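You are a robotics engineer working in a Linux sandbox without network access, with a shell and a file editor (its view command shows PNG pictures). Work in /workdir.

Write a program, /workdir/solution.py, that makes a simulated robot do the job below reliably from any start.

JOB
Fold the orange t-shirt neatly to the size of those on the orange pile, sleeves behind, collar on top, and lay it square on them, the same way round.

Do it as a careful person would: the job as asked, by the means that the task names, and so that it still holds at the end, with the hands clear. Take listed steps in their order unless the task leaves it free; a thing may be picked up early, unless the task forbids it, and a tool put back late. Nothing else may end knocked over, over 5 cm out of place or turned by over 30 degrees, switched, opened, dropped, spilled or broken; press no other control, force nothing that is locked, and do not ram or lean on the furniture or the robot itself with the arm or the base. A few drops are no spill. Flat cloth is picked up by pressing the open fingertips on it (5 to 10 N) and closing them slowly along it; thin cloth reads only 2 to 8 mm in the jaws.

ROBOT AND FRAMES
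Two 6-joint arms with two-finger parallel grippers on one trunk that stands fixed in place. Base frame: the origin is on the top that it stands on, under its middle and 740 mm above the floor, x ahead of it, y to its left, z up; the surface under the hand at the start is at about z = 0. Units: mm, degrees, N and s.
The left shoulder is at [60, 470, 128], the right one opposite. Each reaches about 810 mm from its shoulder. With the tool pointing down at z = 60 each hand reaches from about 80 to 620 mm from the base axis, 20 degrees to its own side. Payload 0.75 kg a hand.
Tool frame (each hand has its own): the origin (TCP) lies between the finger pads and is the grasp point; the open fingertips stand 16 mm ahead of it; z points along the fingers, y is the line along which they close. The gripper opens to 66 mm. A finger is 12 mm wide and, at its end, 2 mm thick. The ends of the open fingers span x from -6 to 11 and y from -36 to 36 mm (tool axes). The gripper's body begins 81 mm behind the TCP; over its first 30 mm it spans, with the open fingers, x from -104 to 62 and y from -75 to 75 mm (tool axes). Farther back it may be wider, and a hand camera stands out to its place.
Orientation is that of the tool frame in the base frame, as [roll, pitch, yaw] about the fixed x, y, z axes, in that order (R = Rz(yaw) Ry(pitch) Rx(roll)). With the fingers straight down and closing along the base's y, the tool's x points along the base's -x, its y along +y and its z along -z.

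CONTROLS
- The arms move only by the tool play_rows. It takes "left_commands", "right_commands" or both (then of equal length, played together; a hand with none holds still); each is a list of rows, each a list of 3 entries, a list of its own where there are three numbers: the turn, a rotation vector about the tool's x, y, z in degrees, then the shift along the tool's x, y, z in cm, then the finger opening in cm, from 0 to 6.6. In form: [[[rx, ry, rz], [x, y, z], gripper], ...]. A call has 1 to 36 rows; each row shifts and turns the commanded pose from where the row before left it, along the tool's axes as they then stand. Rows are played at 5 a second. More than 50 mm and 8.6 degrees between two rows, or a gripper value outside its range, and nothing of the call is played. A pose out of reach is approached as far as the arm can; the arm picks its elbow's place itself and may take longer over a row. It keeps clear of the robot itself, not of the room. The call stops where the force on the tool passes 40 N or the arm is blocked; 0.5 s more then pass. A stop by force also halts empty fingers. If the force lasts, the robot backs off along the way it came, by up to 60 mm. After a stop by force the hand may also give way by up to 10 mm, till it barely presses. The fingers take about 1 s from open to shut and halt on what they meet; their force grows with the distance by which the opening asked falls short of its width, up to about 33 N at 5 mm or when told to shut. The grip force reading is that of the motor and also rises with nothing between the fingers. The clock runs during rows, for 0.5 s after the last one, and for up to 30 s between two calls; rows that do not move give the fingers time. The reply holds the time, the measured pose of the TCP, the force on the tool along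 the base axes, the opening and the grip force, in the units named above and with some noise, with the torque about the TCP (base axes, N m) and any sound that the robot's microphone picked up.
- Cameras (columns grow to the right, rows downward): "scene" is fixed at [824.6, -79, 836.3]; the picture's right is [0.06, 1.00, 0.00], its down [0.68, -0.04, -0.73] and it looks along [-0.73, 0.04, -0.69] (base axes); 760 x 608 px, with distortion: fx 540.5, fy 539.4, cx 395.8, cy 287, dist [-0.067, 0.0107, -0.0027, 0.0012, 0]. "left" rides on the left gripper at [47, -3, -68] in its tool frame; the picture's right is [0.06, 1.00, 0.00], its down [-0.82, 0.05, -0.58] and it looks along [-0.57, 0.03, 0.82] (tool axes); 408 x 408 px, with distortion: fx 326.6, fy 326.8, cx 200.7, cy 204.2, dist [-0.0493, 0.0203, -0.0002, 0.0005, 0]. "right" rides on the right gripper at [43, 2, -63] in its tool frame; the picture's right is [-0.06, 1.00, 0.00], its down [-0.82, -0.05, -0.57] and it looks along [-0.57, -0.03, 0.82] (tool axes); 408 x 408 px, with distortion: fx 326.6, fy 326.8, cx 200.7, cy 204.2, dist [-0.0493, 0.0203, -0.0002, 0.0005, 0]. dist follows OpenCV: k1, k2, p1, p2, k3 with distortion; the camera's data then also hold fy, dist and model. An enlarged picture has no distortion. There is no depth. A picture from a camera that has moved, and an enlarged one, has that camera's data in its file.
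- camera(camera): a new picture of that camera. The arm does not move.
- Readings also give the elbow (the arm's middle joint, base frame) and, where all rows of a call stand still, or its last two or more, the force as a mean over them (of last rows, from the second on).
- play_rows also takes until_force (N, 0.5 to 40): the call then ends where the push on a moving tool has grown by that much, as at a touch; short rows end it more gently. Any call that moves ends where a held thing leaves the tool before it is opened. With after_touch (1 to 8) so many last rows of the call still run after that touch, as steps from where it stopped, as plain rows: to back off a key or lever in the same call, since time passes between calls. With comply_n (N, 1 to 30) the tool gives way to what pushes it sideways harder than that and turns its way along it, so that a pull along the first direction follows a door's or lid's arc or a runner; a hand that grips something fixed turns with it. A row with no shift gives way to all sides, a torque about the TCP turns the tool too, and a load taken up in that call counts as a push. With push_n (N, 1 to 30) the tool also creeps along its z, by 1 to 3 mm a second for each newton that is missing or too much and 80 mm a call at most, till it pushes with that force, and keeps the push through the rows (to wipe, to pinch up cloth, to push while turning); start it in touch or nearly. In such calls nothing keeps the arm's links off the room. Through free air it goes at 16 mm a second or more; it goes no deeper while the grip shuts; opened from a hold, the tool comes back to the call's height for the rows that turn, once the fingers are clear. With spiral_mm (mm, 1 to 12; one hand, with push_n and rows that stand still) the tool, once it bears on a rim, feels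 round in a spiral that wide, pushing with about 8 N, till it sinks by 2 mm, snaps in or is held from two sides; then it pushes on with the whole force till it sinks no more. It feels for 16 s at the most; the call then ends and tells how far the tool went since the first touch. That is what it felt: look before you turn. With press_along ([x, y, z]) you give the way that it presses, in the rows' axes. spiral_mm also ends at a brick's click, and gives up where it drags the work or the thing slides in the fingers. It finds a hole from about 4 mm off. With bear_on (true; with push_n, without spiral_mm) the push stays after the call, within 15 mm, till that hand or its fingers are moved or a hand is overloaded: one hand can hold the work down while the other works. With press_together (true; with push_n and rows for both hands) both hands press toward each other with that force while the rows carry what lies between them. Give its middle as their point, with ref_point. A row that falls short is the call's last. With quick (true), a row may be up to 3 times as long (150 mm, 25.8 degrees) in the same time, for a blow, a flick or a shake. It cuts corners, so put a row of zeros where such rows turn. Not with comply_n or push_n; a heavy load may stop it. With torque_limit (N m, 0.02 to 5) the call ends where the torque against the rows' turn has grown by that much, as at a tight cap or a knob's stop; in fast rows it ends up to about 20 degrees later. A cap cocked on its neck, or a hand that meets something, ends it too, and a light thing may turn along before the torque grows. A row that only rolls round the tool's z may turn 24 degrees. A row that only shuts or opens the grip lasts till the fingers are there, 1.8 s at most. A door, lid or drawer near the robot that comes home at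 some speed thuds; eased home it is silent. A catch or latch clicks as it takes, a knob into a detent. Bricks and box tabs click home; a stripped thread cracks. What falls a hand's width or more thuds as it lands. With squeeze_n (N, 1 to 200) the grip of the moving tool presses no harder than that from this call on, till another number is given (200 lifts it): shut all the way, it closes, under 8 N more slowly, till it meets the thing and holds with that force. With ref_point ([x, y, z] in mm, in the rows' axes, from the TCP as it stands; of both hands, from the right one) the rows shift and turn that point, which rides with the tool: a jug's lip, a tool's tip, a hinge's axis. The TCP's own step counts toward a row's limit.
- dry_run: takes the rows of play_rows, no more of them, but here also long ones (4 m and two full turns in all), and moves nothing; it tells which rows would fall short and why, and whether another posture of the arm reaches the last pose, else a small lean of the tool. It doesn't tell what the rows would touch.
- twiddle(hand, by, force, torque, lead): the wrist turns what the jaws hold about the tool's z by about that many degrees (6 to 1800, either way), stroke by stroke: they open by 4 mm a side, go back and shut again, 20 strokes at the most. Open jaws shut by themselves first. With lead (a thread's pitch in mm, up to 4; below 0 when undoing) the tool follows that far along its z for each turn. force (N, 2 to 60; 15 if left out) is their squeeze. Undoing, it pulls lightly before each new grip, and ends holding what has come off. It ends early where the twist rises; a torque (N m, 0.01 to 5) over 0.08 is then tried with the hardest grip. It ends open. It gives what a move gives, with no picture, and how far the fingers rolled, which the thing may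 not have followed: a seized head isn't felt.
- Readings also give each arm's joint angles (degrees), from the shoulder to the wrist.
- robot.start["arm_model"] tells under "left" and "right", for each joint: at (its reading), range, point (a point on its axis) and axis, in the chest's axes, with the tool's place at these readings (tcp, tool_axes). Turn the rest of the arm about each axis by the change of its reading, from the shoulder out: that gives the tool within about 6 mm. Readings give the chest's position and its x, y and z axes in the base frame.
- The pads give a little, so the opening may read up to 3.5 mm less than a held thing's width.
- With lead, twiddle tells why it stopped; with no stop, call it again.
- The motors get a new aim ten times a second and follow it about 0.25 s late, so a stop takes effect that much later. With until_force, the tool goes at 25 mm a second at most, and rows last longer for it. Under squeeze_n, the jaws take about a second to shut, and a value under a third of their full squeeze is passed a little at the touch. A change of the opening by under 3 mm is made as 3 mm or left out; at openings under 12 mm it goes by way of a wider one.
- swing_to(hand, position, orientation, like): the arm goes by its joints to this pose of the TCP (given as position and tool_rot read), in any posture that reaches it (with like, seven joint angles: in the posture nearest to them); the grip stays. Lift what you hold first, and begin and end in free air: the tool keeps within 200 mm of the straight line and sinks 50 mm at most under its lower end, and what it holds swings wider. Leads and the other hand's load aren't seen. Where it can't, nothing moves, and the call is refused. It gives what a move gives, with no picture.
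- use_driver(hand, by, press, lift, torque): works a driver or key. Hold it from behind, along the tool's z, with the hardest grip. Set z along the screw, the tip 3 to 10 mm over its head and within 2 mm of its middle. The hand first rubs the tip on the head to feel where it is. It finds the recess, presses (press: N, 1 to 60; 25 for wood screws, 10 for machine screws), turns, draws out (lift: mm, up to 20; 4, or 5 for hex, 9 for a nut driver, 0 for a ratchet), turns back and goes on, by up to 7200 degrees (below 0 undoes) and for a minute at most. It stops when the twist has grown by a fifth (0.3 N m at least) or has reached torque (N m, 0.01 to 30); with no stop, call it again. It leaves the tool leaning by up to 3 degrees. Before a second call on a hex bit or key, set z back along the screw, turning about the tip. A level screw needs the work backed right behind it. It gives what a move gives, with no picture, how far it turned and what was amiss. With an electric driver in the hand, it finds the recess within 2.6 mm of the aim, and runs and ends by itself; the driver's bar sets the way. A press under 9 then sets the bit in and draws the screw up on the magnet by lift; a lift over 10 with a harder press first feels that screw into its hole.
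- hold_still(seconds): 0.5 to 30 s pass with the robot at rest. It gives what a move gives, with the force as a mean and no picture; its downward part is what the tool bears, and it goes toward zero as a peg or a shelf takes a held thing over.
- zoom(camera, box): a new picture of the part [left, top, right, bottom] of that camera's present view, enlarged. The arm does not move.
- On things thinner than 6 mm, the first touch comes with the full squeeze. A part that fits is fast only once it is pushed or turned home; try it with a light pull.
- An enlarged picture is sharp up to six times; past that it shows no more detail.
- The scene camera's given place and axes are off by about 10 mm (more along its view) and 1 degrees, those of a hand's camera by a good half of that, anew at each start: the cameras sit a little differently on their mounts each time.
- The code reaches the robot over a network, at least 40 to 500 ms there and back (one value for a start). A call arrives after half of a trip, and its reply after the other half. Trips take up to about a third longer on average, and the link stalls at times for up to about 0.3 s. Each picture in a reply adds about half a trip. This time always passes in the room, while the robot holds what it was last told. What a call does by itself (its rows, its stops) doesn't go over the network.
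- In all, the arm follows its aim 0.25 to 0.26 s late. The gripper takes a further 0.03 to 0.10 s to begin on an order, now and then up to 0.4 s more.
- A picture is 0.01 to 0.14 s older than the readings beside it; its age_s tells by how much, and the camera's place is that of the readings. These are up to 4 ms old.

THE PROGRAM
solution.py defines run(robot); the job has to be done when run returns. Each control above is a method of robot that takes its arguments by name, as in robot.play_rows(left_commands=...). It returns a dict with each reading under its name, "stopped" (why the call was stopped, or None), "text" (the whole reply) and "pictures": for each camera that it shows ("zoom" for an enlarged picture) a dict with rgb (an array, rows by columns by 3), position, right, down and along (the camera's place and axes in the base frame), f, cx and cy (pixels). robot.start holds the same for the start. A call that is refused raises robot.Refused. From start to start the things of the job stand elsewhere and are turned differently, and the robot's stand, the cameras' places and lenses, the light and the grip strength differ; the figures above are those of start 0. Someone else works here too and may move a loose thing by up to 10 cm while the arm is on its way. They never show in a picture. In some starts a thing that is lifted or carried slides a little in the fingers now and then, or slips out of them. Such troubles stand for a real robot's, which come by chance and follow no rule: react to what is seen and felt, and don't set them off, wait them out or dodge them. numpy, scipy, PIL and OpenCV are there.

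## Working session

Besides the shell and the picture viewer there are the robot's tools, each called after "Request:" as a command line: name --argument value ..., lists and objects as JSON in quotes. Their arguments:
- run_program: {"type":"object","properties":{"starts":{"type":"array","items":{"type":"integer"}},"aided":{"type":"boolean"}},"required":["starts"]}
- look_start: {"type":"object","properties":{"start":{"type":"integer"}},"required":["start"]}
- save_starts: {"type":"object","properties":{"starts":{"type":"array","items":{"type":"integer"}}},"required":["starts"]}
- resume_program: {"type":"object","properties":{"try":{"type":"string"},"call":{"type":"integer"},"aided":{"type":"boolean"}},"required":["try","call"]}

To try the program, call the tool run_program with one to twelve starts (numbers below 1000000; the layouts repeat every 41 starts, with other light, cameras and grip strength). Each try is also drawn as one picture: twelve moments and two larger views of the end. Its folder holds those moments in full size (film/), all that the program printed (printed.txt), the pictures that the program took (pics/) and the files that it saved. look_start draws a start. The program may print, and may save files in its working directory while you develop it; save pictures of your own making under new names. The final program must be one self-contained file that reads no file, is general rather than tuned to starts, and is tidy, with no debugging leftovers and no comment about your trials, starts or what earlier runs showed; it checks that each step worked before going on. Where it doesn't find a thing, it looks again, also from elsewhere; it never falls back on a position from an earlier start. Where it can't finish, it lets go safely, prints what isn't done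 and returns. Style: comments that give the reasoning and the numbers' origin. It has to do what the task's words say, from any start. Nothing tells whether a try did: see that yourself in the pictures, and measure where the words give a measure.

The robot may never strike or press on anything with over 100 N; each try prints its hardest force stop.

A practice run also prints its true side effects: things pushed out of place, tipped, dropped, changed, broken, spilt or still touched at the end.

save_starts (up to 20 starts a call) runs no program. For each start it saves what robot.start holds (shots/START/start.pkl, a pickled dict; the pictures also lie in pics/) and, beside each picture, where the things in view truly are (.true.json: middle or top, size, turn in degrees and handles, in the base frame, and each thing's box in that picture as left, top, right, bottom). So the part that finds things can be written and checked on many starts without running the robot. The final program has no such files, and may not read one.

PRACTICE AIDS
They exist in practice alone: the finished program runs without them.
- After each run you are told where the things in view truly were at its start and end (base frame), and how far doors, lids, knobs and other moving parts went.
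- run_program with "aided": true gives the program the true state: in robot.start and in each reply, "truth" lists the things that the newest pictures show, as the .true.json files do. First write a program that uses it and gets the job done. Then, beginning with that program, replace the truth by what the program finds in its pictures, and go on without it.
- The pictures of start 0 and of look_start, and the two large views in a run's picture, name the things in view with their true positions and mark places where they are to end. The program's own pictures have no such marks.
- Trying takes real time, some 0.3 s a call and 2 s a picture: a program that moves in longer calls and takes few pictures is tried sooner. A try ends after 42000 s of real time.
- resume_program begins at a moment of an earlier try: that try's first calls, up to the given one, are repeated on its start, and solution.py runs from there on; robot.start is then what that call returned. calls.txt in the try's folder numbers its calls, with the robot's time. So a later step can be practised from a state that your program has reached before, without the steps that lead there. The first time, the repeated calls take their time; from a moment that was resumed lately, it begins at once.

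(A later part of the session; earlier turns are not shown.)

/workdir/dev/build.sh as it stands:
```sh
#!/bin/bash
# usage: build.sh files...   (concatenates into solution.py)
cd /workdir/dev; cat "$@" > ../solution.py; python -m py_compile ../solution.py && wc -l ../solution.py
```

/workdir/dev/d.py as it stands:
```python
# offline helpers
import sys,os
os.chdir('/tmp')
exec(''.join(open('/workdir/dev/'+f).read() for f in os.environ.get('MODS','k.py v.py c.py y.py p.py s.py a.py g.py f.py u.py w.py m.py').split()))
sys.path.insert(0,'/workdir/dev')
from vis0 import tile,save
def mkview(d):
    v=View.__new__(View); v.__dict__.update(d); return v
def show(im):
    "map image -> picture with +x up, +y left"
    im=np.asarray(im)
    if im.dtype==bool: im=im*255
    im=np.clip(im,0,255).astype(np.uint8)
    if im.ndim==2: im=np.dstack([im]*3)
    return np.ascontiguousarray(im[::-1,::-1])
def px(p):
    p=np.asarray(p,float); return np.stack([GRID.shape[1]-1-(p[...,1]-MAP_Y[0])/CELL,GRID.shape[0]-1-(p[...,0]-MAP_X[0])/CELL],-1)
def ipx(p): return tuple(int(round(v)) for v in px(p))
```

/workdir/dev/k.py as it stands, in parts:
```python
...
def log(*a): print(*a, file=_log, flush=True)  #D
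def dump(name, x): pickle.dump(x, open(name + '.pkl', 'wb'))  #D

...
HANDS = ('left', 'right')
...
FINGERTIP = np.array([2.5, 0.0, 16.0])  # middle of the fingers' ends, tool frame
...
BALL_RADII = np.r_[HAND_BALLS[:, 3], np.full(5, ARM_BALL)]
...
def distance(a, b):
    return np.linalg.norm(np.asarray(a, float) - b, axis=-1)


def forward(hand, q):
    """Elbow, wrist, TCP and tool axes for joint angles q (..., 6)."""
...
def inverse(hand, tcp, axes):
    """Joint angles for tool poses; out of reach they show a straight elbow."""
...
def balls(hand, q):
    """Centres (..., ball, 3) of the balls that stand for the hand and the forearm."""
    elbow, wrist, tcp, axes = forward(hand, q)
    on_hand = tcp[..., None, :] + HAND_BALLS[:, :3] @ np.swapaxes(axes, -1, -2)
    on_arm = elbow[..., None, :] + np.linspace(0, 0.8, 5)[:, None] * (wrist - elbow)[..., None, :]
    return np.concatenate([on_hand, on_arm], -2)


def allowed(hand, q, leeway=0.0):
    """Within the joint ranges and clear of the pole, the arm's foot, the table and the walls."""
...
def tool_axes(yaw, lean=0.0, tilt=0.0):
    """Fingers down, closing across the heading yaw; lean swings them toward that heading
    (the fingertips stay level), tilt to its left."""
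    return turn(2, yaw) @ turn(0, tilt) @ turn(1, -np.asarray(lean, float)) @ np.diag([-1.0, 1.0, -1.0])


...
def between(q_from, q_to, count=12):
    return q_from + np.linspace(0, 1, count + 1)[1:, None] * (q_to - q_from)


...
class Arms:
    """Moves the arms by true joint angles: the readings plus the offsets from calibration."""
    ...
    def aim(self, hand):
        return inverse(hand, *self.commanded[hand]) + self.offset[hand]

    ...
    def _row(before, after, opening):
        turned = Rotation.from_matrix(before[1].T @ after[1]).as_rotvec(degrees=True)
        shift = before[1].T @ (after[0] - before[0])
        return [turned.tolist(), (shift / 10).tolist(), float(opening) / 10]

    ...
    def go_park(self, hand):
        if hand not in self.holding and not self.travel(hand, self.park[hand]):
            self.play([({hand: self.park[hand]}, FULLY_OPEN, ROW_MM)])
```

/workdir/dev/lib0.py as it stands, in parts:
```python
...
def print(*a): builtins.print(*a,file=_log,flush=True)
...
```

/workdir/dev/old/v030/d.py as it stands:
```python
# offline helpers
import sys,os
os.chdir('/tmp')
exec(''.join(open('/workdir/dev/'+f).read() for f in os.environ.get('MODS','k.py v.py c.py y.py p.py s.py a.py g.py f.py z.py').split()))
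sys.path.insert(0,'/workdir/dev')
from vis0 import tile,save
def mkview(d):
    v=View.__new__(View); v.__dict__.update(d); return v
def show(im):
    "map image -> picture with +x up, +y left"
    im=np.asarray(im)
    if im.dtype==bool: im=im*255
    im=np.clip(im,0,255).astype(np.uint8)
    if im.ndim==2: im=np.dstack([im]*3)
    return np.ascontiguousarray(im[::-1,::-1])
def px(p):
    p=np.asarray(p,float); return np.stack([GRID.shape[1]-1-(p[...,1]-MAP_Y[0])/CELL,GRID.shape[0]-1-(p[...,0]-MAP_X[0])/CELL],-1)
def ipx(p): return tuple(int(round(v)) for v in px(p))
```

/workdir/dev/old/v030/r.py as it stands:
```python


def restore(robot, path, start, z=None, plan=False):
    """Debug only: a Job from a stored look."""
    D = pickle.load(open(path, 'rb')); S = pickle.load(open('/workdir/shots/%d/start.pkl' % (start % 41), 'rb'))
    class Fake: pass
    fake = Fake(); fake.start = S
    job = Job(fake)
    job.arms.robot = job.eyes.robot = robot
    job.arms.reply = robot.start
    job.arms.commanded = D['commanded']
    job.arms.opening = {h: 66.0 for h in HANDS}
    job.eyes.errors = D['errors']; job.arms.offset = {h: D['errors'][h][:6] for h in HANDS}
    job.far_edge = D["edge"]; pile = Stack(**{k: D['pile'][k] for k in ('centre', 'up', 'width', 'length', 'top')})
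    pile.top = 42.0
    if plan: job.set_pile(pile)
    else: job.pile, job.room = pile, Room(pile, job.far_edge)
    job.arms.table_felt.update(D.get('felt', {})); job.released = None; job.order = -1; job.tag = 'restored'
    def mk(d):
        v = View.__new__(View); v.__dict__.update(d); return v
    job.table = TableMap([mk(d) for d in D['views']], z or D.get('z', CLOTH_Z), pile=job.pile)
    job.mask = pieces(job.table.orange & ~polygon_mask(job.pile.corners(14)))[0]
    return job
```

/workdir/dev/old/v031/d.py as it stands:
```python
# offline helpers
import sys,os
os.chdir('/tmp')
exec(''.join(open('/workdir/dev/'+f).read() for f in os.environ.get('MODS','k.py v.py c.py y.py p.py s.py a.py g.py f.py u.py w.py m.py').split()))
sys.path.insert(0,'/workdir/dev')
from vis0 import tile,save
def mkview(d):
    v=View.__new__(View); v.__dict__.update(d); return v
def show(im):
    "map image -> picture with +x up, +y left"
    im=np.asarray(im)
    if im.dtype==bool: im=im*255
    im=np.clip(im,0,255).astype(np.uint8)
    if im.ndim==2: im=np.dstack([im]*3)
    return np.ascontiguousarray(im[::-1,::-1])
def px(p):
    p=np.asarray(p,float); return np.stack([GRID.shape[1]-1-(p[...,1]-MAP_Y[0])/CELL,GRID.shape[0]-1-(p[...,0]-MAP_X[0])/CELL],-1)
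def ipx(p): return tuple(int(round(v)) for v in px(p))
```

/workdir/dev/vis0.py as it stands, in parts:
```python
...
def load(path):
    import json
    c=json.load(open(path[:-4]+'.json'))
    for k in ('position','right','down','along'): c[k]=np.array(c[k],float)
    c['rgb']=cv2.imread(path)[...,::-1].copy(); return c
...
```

```bash
cd /workdir/dev; grep -l dry_run *.py; cat e13.py | head -60; cat r.py; sed -n '/^  push to/,/^LOOK/p' ../runs/031_start17/log.txt | grep -v "^LOOK" | awk 'NR>=36 && NR<=62' | cut -c1-170
```

```text
e13.py
k.py


def run(robot):
    arms = Arms(robot)
    for hand in HANDS:
        arms.go_park(hand)
    rng = np.random.default_rng(int(robot.start['left_position'][0] * 10))
    data = []
    t0 = time.time()
    while len(data) < 500:
        hand = HANDS[rng.integers(2)]
        kind = rng.integers(4)
        if kind < 2:
            tip = np.r_[rng.uniform(50, 230) * toward(rng.uniform(-100, 100)), rng.uniform(0, 120) if kind else rng.uniform(0, 540)]
        else:
            tip = np.r_[SHOULDER[hand][:2] + rng.uniform(110, 300) * toward(-SIDE[hand] * rng.uniform(-20, 120)), rng.uniform(0, 130)]
        axes = tool_axes(rng.uniform(0, 360), rng.uniform(-50, 50) * rng.integers(2), rng.uniform(-58, 58) * rng.integers(2))
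        q = inverse(hand, tip - axes @ FINGERTIP, axes)
        if not ((q >= JOINT_MIN) & (q <= JOINT_MAX)).all():
            continue
        path = between(arms.aim(hand), q, 24)
        ok = allowed(hand, path)
        if not ok[:16].all():
            continue
        path = path[[3, 7, 11, 13, 15, 17, 18, 19, 20, 21, 22, 23]]
        poses = [arms.commanded[hand]] + list(zip(*forward(hand, path)[2:]))
        rows = [arms._row(a, b, 44.0) for a, b in zip(poses, poses[1:])]
        try:
            reply = robot.dry_run(**{hand + '_commands': rows})
        except robot.Refused as e:
            log('refused', e); continue
        data.append((hand, path, reply['text']))
        if len(data) < 12: log(hand, q, ok[-1], reply['text'], list(reply))
    log('time', time.time() - t0)
    dump('dry', data)


def restore(robot, path, start, z=None):
    """Debug only: a Job from a stored look."""
    D = pickle.load(open(path, 'rb')); S = pickle.load(open('/workdir/shots/%d/start.pkl' % (start % 41), 'rb'))
    class Fake: pass
    fake = Fake(); fake.start = S
    job = Job(fake)
    job.arms.robot = job.eyes.robot = robot
    job.arms.reply = robot.start
    job.arms.commanded = D['commanded']
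    job.arms.opening = {h: 66.0 for h in HANDS}
    job.eyes.errors = D['errors']; job.arms.offset = {h: D['errors'][h][:6] for h in HANDS}
    stack = lambda d: Stack(**{k: d[k] for k in ('centre', 'up', 'width', 'length', 'top')})
    job.far_edge = D["edge"]; job.set_pile(stack(D['pile'])); job.tag = 'restored'
    if D.get('home'): job.home = stack(D['home'])
    if 'free' in D: FREE_Y[:] = D['free']
    def mk(d):
        v = View.__new__(View); v.__dict__.update(d); return v
    job.table = TableMap([mk(d) for d in D['views']], z or D.get('z', CLOTH_Z), pile=job.pile)
    job.mask = pieces(job.table.orange & ~polygon_mask(job.pile.corners(14)))[0]
    return job
  play t=642.9 rows 2 sim 1.2 real 2 l tip [468.4 264.1  20.8] err [ 5.4 11.4 13.7] F [-5.4  9.8 17. ] w 66.0/0
  play t=644.6 rows 4 sim 1.7 real 2 l tip [464.9 272.6 101.9] err [-4.4 -1.5 -8.3] F [ 1.  -1.  -2.8] w 66.0/0
  play t=648.6 rows 16 sim 4.0 real 4 l tip [298.  419.6 269.3] err [-2.2 -0.  -1. ] F [ 3.8 -1.4  3.5] w 66.0/0
  play t=653.1 rows 12 sim 4.5 real 3 l tip [350.6 130.1 427.4] err [-1.2  6.1  3.4] F [-4.   3.7 -6.1] w 66.0/0
  play t=654.2 rows 1 sim 1.1 real 1 l tip [350.6 129.8 427.5] err [-1.2  5.8  3.5] F [-2.   2.5 -1.2] w 66.0/0
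  play t=656.4 rows 3 sim 2.2 real 1 l tip [242.7  73.2 480.5] err [ 3.8 -1.9 -3.9] F [ 1.  -0.6 -2.1] w 66.0/0
  play t=657.5 rows 1 sim 1.1 real 1 l tip [241.8  73.1 481.4] err [ 2.9 -2.  -3.1] F [ 1.1 -0.8 -1.3] w 66.0/0
  push to [384.9 347.  209.7] total 3.9
PUSH ['left'] 3.9 s
  play t=725.5 rows 29 sim 11.4 real 7 l tip [361.9  58.1 127.6] err [-1.  -0.6  2.5] F [-5.8 11.7 -2.6] w 66.0/0
  play t=727.2 rows 4 sim 1.7 real 1 l tip [365.5  55.   28.6] err [ 2.2 -3.5  6.7] F [ 0.9 -1.   2.1] w 66.0/0
  play t=728.9 rows 4 sim 1.7 real 1 l tip [363.7  58.3   1.8] err [ 2.8 -4.  11.6] F [ 1.4 -5.1 10.2] w 66.0/0
  felt {'left': np.float64(1.8208505451788621)}
  play t=730.1 rows 2 sim 1.2 real 1 l tip [362.7  57.3  11.3] err [-0.3 -1.5 -0.5] F [-3.2  7.5 -0.5] w 66.0/0
  play t=732.7 rows 8 sim 2.6 real 27 l tip [430.7 124.9  17.4] err [ -6.9 -11.    6.9] F [-7.3  6.2  4.1] w 66.0/0
  play t=735.3 rows 6 sim 2.6 real 39 l tip [464.2 174.9  21.9] err [-13.6 -30.6  17.5] F [-3.2 -4.4 10.6] w 65.8/0
  play t=737.3 rows 6 sim 2.0 real 20 l tip [481.2 245.3  23.3] err [-13.3 -38.4  25.2] F [ -1.9 -10.4  24.3] w 66.0/0
  play t=738.6 rows 2 sim 1.3 real 17 l tip [498.8 300.3  23.9] err [  3.2 -12.6  32.4] F [ 8.1 -7.3 32.5] w 66.0/0
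  play t=740.8 rows 6 sim 2.2 real 24 l tip [491.5 279.4  96.1] err [ -2.7  -3.8 -14.2] F [ 1.3 -1.5 -3.2] w 66.0/0
  play t=743.4 rows 9 sim 2.6 real 2 l tip [300.  418.7 270.7] err [-0.  -1.1  0.4] F [ 3.9 -1.1  2.6] w 66.0/0
  play t=749.0 rows 23 sim 5.6 real 4 l tip [381.3 342.6 462.6] err [-3.8  4.7  0.5] F [-2.8  4.2 -7. ] w 66.0/0
  play t=750.1 rows 1 sim 1.1 real 2 l tip [381.7 342.4 463.3] err [-3.5  4.5  1.1] F [-3.   3.4 -7.5] w 66.0/0
  play t=753.2 rows 3 sim 3.1 real 1 l tip [316.1 275.3 415.7] err [-0.9  2.4  0.1] F [ 3.4 -4.4  5.6] w 66.0/0
  play t=754.2 rows 1 sim 1.0 real 1 l tip [316.  275.9 415.2] err [-1.   2.9 -0.4] F [ 2.8 -3.3  5.3] w 66.0/0
  push to [ 338.4  260.1 -145.2] total 3.2
PUSH ['left'] 0.0 s
  play t=761.5 rows 29 sim 7.3 real 4 l tip [505.6 385.1 124.8] err [-3.  -1.7 -0.5] F [-9.8 -0.1 -1.5] w 66.0/0
```

```bash
cd /workdir/runs; awk '/^  push to/{p=1} /^LOOK/{p=0} p' 031_start27/log.txt | grep -v "w 66.0/0 r tip" | awk '/felt/{c=0} {c++} (c<=7 || /push to/)' | cut -c1-150 | tail -52; echo; awk '/^  push to/{p=1} /^LOOK/{p=0} p' 031_start2/log.txt | awk '/felt/{c=0} {c++} (c<=6 || /push to/)' | cut -c1-150 | tail -24
```

```text
  play t=225.6 rows 6 sim 2.1 real 4 r tip [ 285.2 -168.9   14.5] err [10.5 -8.2  5.5] F [-1.2 -8.3 10.2] w 66.0/0
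  play t=226.8 rows 2 sim 1.2 real 2 r tip [ 277.9 -154.4   14.4] err [ 16.6 -12.5   8.2] F [  1.8 -10.9  15.9] w 66.0/0
  play t=228.8 rows 5 sim 2.0 real 2 r tip [ 281.3 -158.4  101.3] err [-1.5 -0.7 -8.7] F [ 0.5  1.3 -3.7] w 66.0/0
  play t=231.1 rows 7 sim 2.3 real 2 r tip [ 301.9 -416.5  271.4] err [1.9 3.4 1.5] F [4.  1.3 2.7] w 66.0/0
  push to [ 138.4 -186.5   63.5] total 13.9
  felt {'left': np.float64(3.899472811991476)}
  play t=260.5 rows 1 sim 1.1 real 1 l tip [211.2  -9.8   4. ] err [ 3.5  2.8 -9.8] F [ 0.8  0.  -0.2] w 66.0/0
  play t=263.6 rows 11 sim 3.1 real 4 l tip [163.  -62.6  15.3] err [ 7.9  5.6 -4.8] F [-1.1  6.6  1.2] w 66.0/0
  play t=264.8 rows 1 sim 1.2 real 2 l tip [158.7 -68.3  15. ] err [10.2  5.8 -2.4] F [-0.3  8.8  3.1] w 66.0/0
  play t=266.7 rows 5 sim 1.9 real 2 l tip [161.5 -48.4  89.4] err [ -0.6   3.5 -20.5] F [ 0.5 -0.8 -3.9] w 66.0/0
  play t=271.0 rows 17 sim 4.3 real 3 l tip [304.4 417.1 269.5] err [ 4.3 -2.9 -0.4] F [ 4.9 -0.4  3. ] w 66.0/0
  play t=277.7 rows 29 sim 6.7 real 4 r tip [ 107.6 -255.1  478.6] err [-5.4  2.3 -3.3] F [ 0.9 -1.1 -5.5] w 66.0/0
  push to [ 300.6 -221.   100. ] total 12.6
  felt {'right': np.float64(2.900019441517278)}
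  play t=300.2 rows 1 sim 1.1 real 1 r tip [  10.7 -172.4    4.5] err [ 3.4 -2.5 -8.8] F [-1.8  4.6 -1.7] w 66.0/0
  play t=303.0 rows 10 sim 2.8 real 4 r tip [ 100.  -237.3   17. ] err [ 1.2  0.5 -1.3] F [-2.4  4.8 -0.4] w 66.0/0
  play t=306.1 rows 10 sim 3.1 real 5 r tip [ 198.3 -266.2   20.3] err [ 0.6 10.   6.7] F [-7.8  4.7 13.9] w 65.8/0
  play t=307.5 rows 2 sim 1.4 real 2 r tip [ 209.6 -268.6   20.3] err [-9.7 15.3 12.9] F [ 1.5 -2.2 -0.5] w 66.0/0
TROUBLE stopped in row 2 (right hand): the force on the tool passed its limit at 40 N (the readings are from after the stop); the commanded pose is no
BLOCKED stopped in row 2 (right hand): the force on the tool passed its limit at 40 N (the readings are from after the stop); the commanded pose is no
  push to [ 254.4 -210.5  107.3] total 11.8
  felt {'right': np.float64(2.4470711971651316)}
  play t=330.3 rows 1 sim 1.1 real 1 r tip [ 404.1 -153.7    4.2] err [-2.5 -0.2 -8.4] F [-0.6  0.2 -0.7] w 66.0/0
  play t=333.4 rows 11 sim 3.1 real 4 r tip [ 339.5 -165.6    9.3] err [ 0.1 -0.7 -8.3] F [ 9.4  6.2 -2.5] w 66.0/0
  play t=334.5 rows 1 sim 1.1 real 2 r tip [ 334.6 -166.1   10.1] err [-0.  -0.9 -8.5] F [ 7.6  6.1 -2.7] w 66.0/0
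  play t=336.3 rows 5 sim 1.8 real 2 r tip [ 349.4 -158.8   97.2] err [ -3.5   1.1 -13.1] F [ 0.4  0.  -2.9] w 66.0/0
  play t=338.8 rows 8 sim 2.5 real 2 r tip [ 299.9 -418.4  268.6] err [ 0.2  1.4 -1.3] F [2.8 2.  3.1] w 66.0/0
  play t=342.4 rows 13 sim 3.6 real 3 r tip [ 325.4 -157.9  405.7] err [ 2.2 -3.9 -1.3] F [-6.7 -3.4 -6.1] w 66.0/0
  push to [ 450.  -355.7  187.1] total 10.8
  felt {'right': np.float64(3.104216634082894)}
  play t=359.5 rows 2 sim 1.3 real 1 r tip [157.  -94.5   8.4] err [-0.3 -1.8 -4.7] F [-0.6 -2.5 -1.5] w 66.0/0
  play t=361.6 rows 6 sim 2.1 real 3 r tip [ 169.7 -190.1   14.2] err [-0.6  4.1 -1. ] F [ 0.2  6.7 -1.4] w 66.0/0
  play t=363.9 rows 7 sim 2.3 real 4 r tip [ 205.1 -290.5   14.5] err [-2.7  8.1  1.7] F [-1.9  5.6  2.2] w 66.0/0
  play t=365.8 rows 5 sim 1.9 real 3 r tip [ 254.2 -341.2   18. ] err [-0.8 16.8  7.9] F [-6.3  9.3 17. ] w 65.0/0
  play t=367.1 rows 5 sim 1.3 real 2 r tip [ 263.3 -348.4   17.8] err [-50.1  56.5  12.8] F [-0.9 -2.2  0.5] w 66.0/0
TROUBLE stopped in row 3 (right hand): the force on the tool passed its limit at 41 N (the readings are from after the stop); the commanded pose is no
  push to [ 415.1 -367.1  158.9] total 9.8
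  felt {'right': np.float64(3.032621694350812)}
  play t=406.1 rows 1 sim 1.0 real 1 r tip [ 248.7 -321.5    9.5] err [ 0.  -1.  -3.6] F [-0.7  0.3 -3.7] w 66.0/0
  play t=409.2 rows 11 sim 3.1 real 4 r tip [ 300.4 -345.5   14.6] err [0.8 5.2 0.3] F [ 0.8  5.2 -2.4] w 66.0/0
  play t=410.3 rows 1 sim 1.1 real 2 r tip [ 302.9 -347.1   14.1] err [1.2 8.  2.7] F [-1.5  4.4  2.4] w 66.0/0
  play t=412.2 rows 5 sim 1.9 real 2 r tip [ 282.8 -348.   105.2] err [-0.7 -2.2 -4.8] F [-0.4 -0.5 -3.9] w 66.0/0
  play t=417.6 rows 22 sim 5.4 real 4 r tip [ 298.4 -418.8  266.8] err [-1.5  1.2 -3.2] F [-3.7 -1.7 -3.7] w 66.0/0
  play t=421.6 rows 15 sim 4.0 real 2 r tip [ 390.2 -275.3  488.4] err [ 1.8 -2.7 -1.9] F [-5.6 -1.5 -8.5] w 66.0/0
  push to [ 456.7 -131.1  188.5] total 7.2
  felt {'right': np.float64(2.06524318448119)}
  play t=886.8 rows 1 sim 1.1 real 1 r tip [ 397.2 -488.8    3.4] err [-2.2  2.3 -8.6] F [-0.4 -1.1 -4.1] w 66.0/0
  play t=889.3 rows 8 sim 2.5 real 3 r tip [ 453.7 -399.9   16.9] err [ 0.8 -5.1 -0.5] F [-6.9 -3.   5.5] w 66.0/0
  play t=891.4 rows 6 sim 2.1 real 4 r tip [ 483.9 -324.4   17.2] err [ 4.7 -6.8  5.2] F [-5.8 -3.5  8.6] w 66.0/0
  play t=893.7 rows 6 sim 2.3 real 3 r tip [ 502.1 -246.3   16.8] err [10.9 -8.6 10.5] F [-5.2 -6.8 12. ] w 65.8/0
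  play t=895.1 rows 2 sim 1.4 real 2 r tip [ 504.9 -219.4   16.2] err [ 15.6 -10.2  15.2] F [-4.6 -6.5 14.3] w 65.8/0
  play t=897.3 rows 6 sim 2.2 real 2 r tip [ 496.2 -234.1   93. ] err [ -1.    1.7 -17. ] F [ 0.9 -0.2 -3.9] w 66.0/0

  play t=632.4 rows 5 sim 1.8 real 3 l tip [307.9 255.2  14.2] err [-4.4 -6.1  1.4] F [-9.4  2.6  9.5] w 66.0/0
  play t=633.5 rows 2 sim 1.1 real 2 l tip [324.1 253.7  14.3] err [-5.2 -8.9  3.2] F [-12.    1.9  13.1] w 66.0/0
  play t=635.2 rows 5 sim 1.7 real 2 l tip [305.3 269.7 101.2] err [-2.2  2.  -8.8] F [ 0.6 -0.2 -3.2] w 66.0/0
  push to [419.2 338.5 194.4] total 6.2
  felt {'left': np.float64(3.3322332065642666)}
  play t=709.9 rows 1 sim 0.9 real 1 l tip [425.5  49.4   8.3] err [-0.3 -0.7 -5.2] F [-8.9 11.5  0.6] w 65.6/0
  play t=712.6 rows 10 sim 2.7 real 27 l tip [460.1 130.1  14.8] err [-13.6 -19.9  -0.9] F [  4.5 -12.    8.3] w 65.6/0
  play t=715.3 rows 10 sim 2.7 real 29 l tip [485.3 226.3  15. ] err [-10.4 -23.8   2.2] F [  5.8 -11.9   9.7] w 66.0/2
  play t=716.4 rows 2 sim 1.1 real 19 l tip [488.5 246.9  14.7] err [ -9.9 -26.8   4.8] F [  4.7 -11.8  11.7] w 66.0/1
  play t=718.1 rows 5 sim 1.7 real 24 l tip [494.7 244.9  98.4] err [ -0.7  -1.  -12. ] F [-5.3  4.1 -2.3] w 65.6/0
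  push to [ 300.1  313.8 -191.9] total 4.3
  felt {'left': np.float64(3.6216951207101147)}
  play t=739.4 rows 1 sim 0.9 real 1 l tip [568.1 325.9   3.9] err [ -0.8  -2.1 -10. ] F [15.7 -3.7  3.5] w 65.3/0
  play t=741.3 rows 6 sim 1.9 real 17 l tip [485.5 290.9   4.9] err [ -2.1  -1.7 -15.5] F [13.6 -4.7 -2.8] w 65.6/0
  play t=743.0 rows 5 sim 1.7 real 20 l tip [420.  268.5  15.2] err [  0.6   0.3 -10.3] F [10.1 -5.  -1.1] w 65.6/0
  play t=743.9 rows 1 sim 0.9 real 9 l tip [406.3 266.1  15.6] err [ 2.   1.7 -7. ] F [10.6 -2.8  2. ] w 65.6/0
  play t=745.6 rows 5 sim 1.7 real 7 l tip [421.3 259.   92.7] err [ -2.   -0.9 -18. ] F [ 1.1 -0.9 -3.3] w 65.6/0
  push to [311.8 358.1 158.2] total 2.5
  felt {'left': np.float64(3.397071513641123)}
  play t=762.1 rows 1 sim 0.9 real 1 l tip [222.8 208.5   6.6] err [-2.6  2.4 -7.2] F [-0.8  0.1 -3.7] w 65.6/0
  play t=765.0 rows 11 sim 2.9 real 30 l tip [219.  288.7  15.8] err [-1.2 -3.5 -1.4] F [ 1.  -6.5 -0.2] w 65.6/0
  play t=765.9 rows 1 sim 0.9 real 11 l tip [219.  293.4  15.5] err [-1.1 -7.5  2. ] F [ 0.  -7.   5.6] w 65.6/0
  play t=767.6 rows 5 sim 1.7 real 23 l tip [210.4 284.1 104.5] err [-0.7  2.7 -5.7] F [ 0.7 -0.1 -3.3] w 65.6/0
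  play t=771.3 rows 15 sim 3.7 real 9 l tip [300.7 418.8 261.5] err [ 1.1 -1.1 -8.9] F [ 0.7 -0.6 -3. ] w 65.6/0
```

```bash
cd /workdir/dev; cat > e21.py <<'E'


def run(robot):
    arms = Arms(robot)
    for hand in HANDS:
        arms.go_park(hand)
    rng = np.random.default_rng(int(robot.start['left_position'][0] * 10))
    data = []
    t0 = time.time()
    def gap(a, b):
        return (distance(balls('left', a)[..., :, None, :], balls('right', b)[..., None, :, :]) - BALL_RADII[:, None] - BALL_RADII).min((-1, -2))
    while len(data) < 400:
        qs = {}
        for hand in HANDS:
            while True:
                tip = rng.uniform([100, -130, 0], [560, 130, 150])
                axes = tool_axes(rng.uniform(0, 360), rng.uniform(-50, 50) * rng.integers(2), rng.uniform(-58, 58) * rng.integers(2))
                q = inverse(hand, tip - axes @ FINGERTIP, axes)
                if q[2] > 36 and allowed(hand, q):
                    break
            qs[hand] = q
        if not -50 < gap(qs['left'], qs['right']) < 60:
            continue
        paths = {h: between(arms.aim(h), qs[h], 60) for h in HANDS}
        if not all(allowed(h, paths[h]).all() for h in HANDS):
            continue
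        g = gap(paths['left'], paths['right'])
        first = int(np.argmax(g < 110))
        pick = sorted(set(np.r_[np.linspace(5, first, 5), np.linspace(first, 59, 16)].astype(int)))
        rows = {}
        for h in HANDS:
            poses = [arms.commanded[h]] + list(zip(*forward(h, paths[h][pick])[2:]))
            rows[h + '_commands'] = [arms._row(a, b, 20.0) for a, b in zip(poses, poses[1:])]
        try:
            reply = robot.dry_run(**rows)
        except robot.Refused as e:
            log('refused', e); continue
        data.append((paths['left'][pick], paths['right'][pick], reply['text']))
        if len(data) < 6: log(g[pick], reply['text'])
        if time.time() - t0 > 500: break
    log('time', time.time() - t0, len(data))
    dump('dry', data)
E
cp ../solution.py /tmp/sol_v031.py; ./build.sh k.py e21.py
```

```text
340 ../solution.py
```

Request:
run_program --starts '[0,1,2]' --aided true

```text
start 0: the program ran to its end; ended at 67 s after 402 calls; force stops 0; side effects: none; picture: runs/032_start0/film.png
truly, at the start (base frame, mm): orange t-shirt middle [172.0, 59.0, 28.0], its own corners (two of the hem, then the upper outer ends) [[111.0, 81.0, 2.0], [133.0, -8.0, 2.0], [161.0, -37.0, 1.0], [134.0, 144.0, 1.0]], the middle of its top edge [270.0, 31.0, 2.0], 20% lying open; folded orange t-shirt middle [106.0, -209.0, 31.0], turned -59.0 degrees; folded orange t-shirt middle [108.0, -220.0, 10.0], turned -62.0 degrees
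truly, at the end (base frame, mm): orange t-shirt middle [172.0, 59.0, 28.0], its own corners (two of the hem, then the upper outer ends) [[111.0, 81.0, 2.0], [133.0, -8.0, 2.0], [161.0, -37.0, 1.0], [134.0, 144.0, 1.0]], the middle of its top edge [270.0, 31.0, 2.0], 20% lying open; folded orange t-shirt middle [106.0, -209.0, 31.0], turned -59.0 degrees; folded orange t-shirt middle [108.0, -220.0, 10.0], turned -62.0 degrees

start 1: the program ran to its end; ended at 39 s after 402 calls; force stops 0; side effects: none; picture: runs/032_start1/film.png
truly, at the start (base frame, mm): orange t-shirt middle [427.0, 47.0, 28.0], its own corners (two of the hem, then the upper outer ends) [[492.0, 49.0, 2.0], [438.0, 124.0, 2.0], [401.0, 140.0, 1.0], [494.0, -18.0, 1.0]], the middle of its top edge [325.0, 36.0, 2.0], 21% lying open; folded orange t-shirt middle [314.0, 391.0, 31.0], turned 84.0 degrees; folded orange t-shirt middle [316.0, 404.0, 10.0], turned 81.0 degrees
truly, at the end (base frame, mm): orange t-shirt middle [427.0, 47.0, 28.0], its own corners (two of the hem, then the upper outer ends) [[492.0, 49.0, 2.0], [438.0, 124.0, 2.0], [401.0, 140.0, 1.0], [494.0, -18.0, 1.0]], the middle of its top edge [325.0, 36.0, 2.0], 21% lying open; folded orange t-shirt middle [314.0, 391.0, 31.0], turned 84.0 degrees; folded orange t-shirt middle [316.0, 404.0, 10.0], turned 81.0 degrees

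start 2: the program ran to its end; ended at 82 s after 402 calls; force stops 0; side effects: none; picture: runs/032_start2/film.png
truly, at the start (base frame, mm): orange t-shirt middle [366.0, -32.0, 28.0], its own corners (two of the hem, then the upper outer ends) [[424.0, -62.0, 2.0], [413.0, 29.0, 2.0], [388.0, 62.0, 1.0], [393.0, -121.0, 1.0]], the middle of its top edge [272.0, 7.0, 2.0], 20% lying open; folded orange t-shirt middle [310.0, 346.0, 31.0], turned 61.0 degrees; folded orange t-shirt middle [317.0, 348.0, 10.0], turned 59.0 degrees
truly, at the end (base frame, mm): orange t-shirt middle [366.0, -32.0, 28.0], its own corners (two of the hem, then the upper outer ends) [[424.0, -62.0, 2.0], [413.0, 29.0, 2.0], [388.0, 62.0, 1.0], [393.0, -121.0, 1.0]], the middle of its top edge [272.0, 7.0, 2.0], 20% lying open; folded orange t-shirt middle [310.0, 346.0, 31.0], turned 61.0 degrees; folded orange t-shirt middle [317.0, 348.0, 10.0], turned 59.0 degrees
```

```bash
cd /workdir/dev; export OMP_NUM_THREADS=1; head -c 1500 ../runs/032_start0/log.txt; cat > t19.py <<'E'
exec(open('/workdir/dev/d.py').read())
import re,glob
L,R,Y=[],[],[]
for f in glob.glob('/workdir/runs/032_*/dry.pkl'):
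    for a,b,t in pickle.load(open(f,'rb')):
        rows=[(int(n),why) for n,why in re.findall(r'row (\d+): ([^;)]*)',t)]
        first=min([n for n,_ in rows],default=len(a)+1)
        why=[w for n,w in rows if n==first]
        for i in range(3,first-1): L.append(a[i]);R.append(b[i]);Y.append(0)
        if any('other arm' in w for w in why): L.append(a[first-1]);R.append(b[first-1]);Y.append(1)
L,R,Y=map(np.array,(L,R,Y))
def gaps(a,b): return distance(balls('left', a)[..., :, None, :], balls('right', b)[..., None, :, :]) - BALL_RADII[:, None] - BALL_RADII
G=gaps(L,R); g=G.min((1,2))
if __name__=='__main__':
    print(len(Y),Y.sum())
    for lo in range(-50,110,10): m=(g>=lo)&(g<lo+10); print(lo,m.sum(),Y[m].sum())
    from collections import Counter
    print(Counter(tuple(sorted(np.unravel_index(x.argmin(),x.shape))) for x in G[(Y==1)&(g>12)]).most_common(14))
E
python t19.py
```

```text
  play t=1.0 rows 2 sim 1.0 real 1 l tip [301.4 417.9 272.1] err [ 1.4 -2.   2.1] F [ 4.2 -1.2  3.1] w 66.0/0
  play t=2.3 rows 3 sim 1.3 real 1 r tip [ 302.4 -419.8  268.3] err [ 2.6  0.3 -1.7] F [ 0.3 -0.9 -1.5] w 66.0/0
[627.2 500.1 356.5 238.8 106.4  95.6  85.2  75.3  65.9  57.1] every row is in reach
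[604.7 519.1 385.6 247.8 102.7  86.3  54.9  26.3  13.5  -7.6 -19.  -19.8 -22.9 -43.3 -46.8 -46.1 -58.2 -57.4 -50.5 -46.8] left hand would fall short: row 13, 14, 15, 16 (row 13: the arm would meet the other arm; short by 13.0 mm and 3.0 degrees; another posture of the arm reaches the last pose)
right hand would fall short: row 15, 16 (row 15: the arm would meet the other arm; short by 11.0 mm and 2.0 degrees; another posture of the arm reaches the last pose)
[623.3 521.6 372.5 240.6 108.1  97.8  87.6  77.6  67.7  57.9  48.4  39.   29.8] every row is in reach
[616.1 458.6 292.9 193.7 108.7 103.9  98.1  93.   88.7  85.1  77.2  68.5  60.6  53.5] every row is in reach
[604.6 480.5 353.7 230.3 106.2  95.1  84.3  73.8  63.6  53.8  44.3  35.2  26.4  18.1  10.3   3.   -3.6  -9.6 -14.8] every row is in reach
time 91.49398040771484 400
16655 368
-50 205 35
-40 404 73
-30 580 96
-20 758 90
-10 863 47
0 1049 16
10 1079 3
20 1156 0
30 1160 0
40 1272 0
50 1316 0
60 1146 0
70 1140 0
80 1115 0
90 1083 0
100 1079 0
[((np.int64(2), np.int64(12)), 2), ((np.int64(2), np.int64(5)), 1)]
```

```bash
cd /workdir/dev; export OMP_NUM_THREADS=1; for s in 11 20 17 5 35; do echo "== $s"; grep -h LOOK ../runs/031_start$s/log.txt | awk '{printf "%s:%s ", $2,$3} END {print ""}'; done; grep -h "LOOK" ../runs/031_start1/log.txt | cut -c1-60;  python big.py 1.3 270 4 031_start1:7,9 031_start12:12,15 031_start8:13,15 031_start11:7
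```

```text
== 11
1:1 2:hang 3:hang 4:ends 5:cuffs 6:across 7:hem 
== 20
1:1 2:hang 3:hang 4:ends 5:hem 6:hem 7:side+1 
== 17
1:1 2:pile 3:pile 4:pile 5:hang 6:hang 7:ends 8:cuffs 9:hem 10:side+1 11:side-1 12:cross 13:pile 14:pile 15:pile 16:pile 17:pile 18:pile 19:pile 20:pile 21:pile 22:pile 23:pile 24:pile 25:pile 26:pile 27:pile 
== 5
1:1 2:pile 
== 35
1:1 2:pile 
LOOK 1  1 t 138.3 22:51 [([427.0, 47.0, 28.0], 73.0, 0.21)]
LOOK 2 hang 2 t 187.4 22:59 [([444.0, -305.0, 16.0], 52.0, 0
LOOK 3 hang 1 t 224.1 23:04 [([401.0, -198.0, 16.0], 54.0, 0
LOOK 4 ends 4 t 274.5 23:08 [([453.0, -13.0, 7.0], 33.0, 0.5
LOOK 5 ends 3 t 318.7 23:13 [([426.0, -17.0, 6.0], 26.0, 0.6
LOOK 6 cuffs 4 t 367.5 23:19 [([461.0, -24.0, 7.0], 38.0, 0.
LOOK 7 hem 2 t 418.0 23:24 [([327.0, 10.0, 6.0], 32.0, 0.84)
LOOK 8 side-1 3 t 462.3 23:28 [([324.0, 28.0, 8.0], 38.0, 0.
LOOK 9 side+1 3 t 501.2 23:30 [([323.0, 9.0, 9.0], 42.0, 0.4
```

View /tmp/a.png

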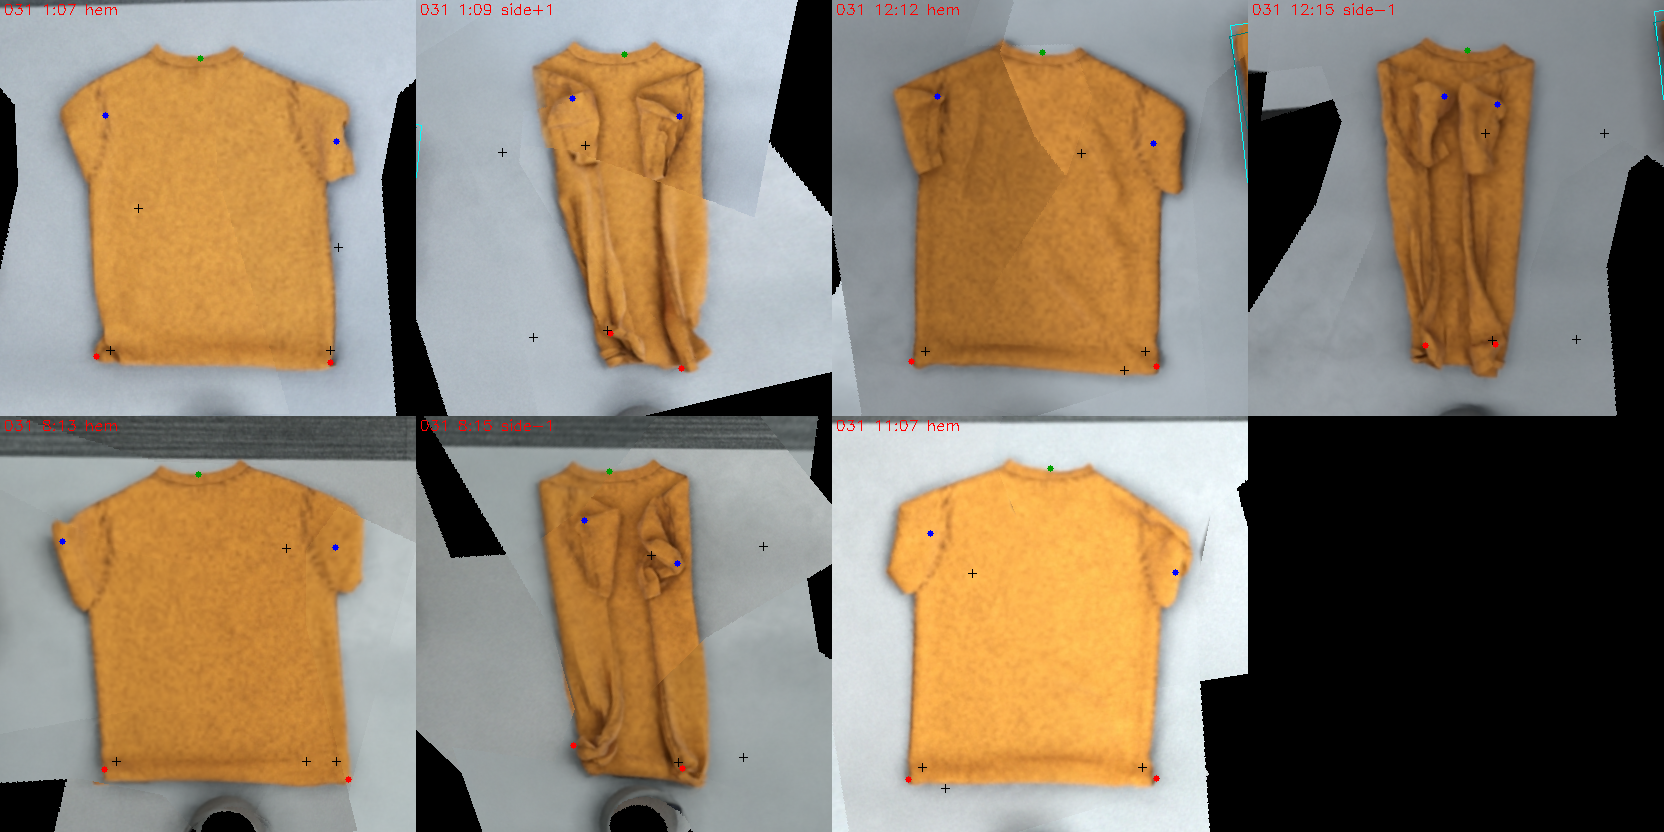

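```bash
cd /workdir/dev; export OMP_NUM_THREADS=1; grep -h -B2 "LAID" ../runs/031_start{2,9,12,17}/log.txt | grep -h "LOOK\|LAID" | cut -c1-40;  python big.py 0.8 190 4 031_start2:11,16 031_start9:14,17 031_start12:17,21 031_start17:12,16
```

```text
  LAID off [-1.7  3.6] -2.4
  LAID off [-2.6  4.5] -2.0
  LAID off [9.3 0.9] 1.6
  LAID off [6.1 3.6] -4.4
```

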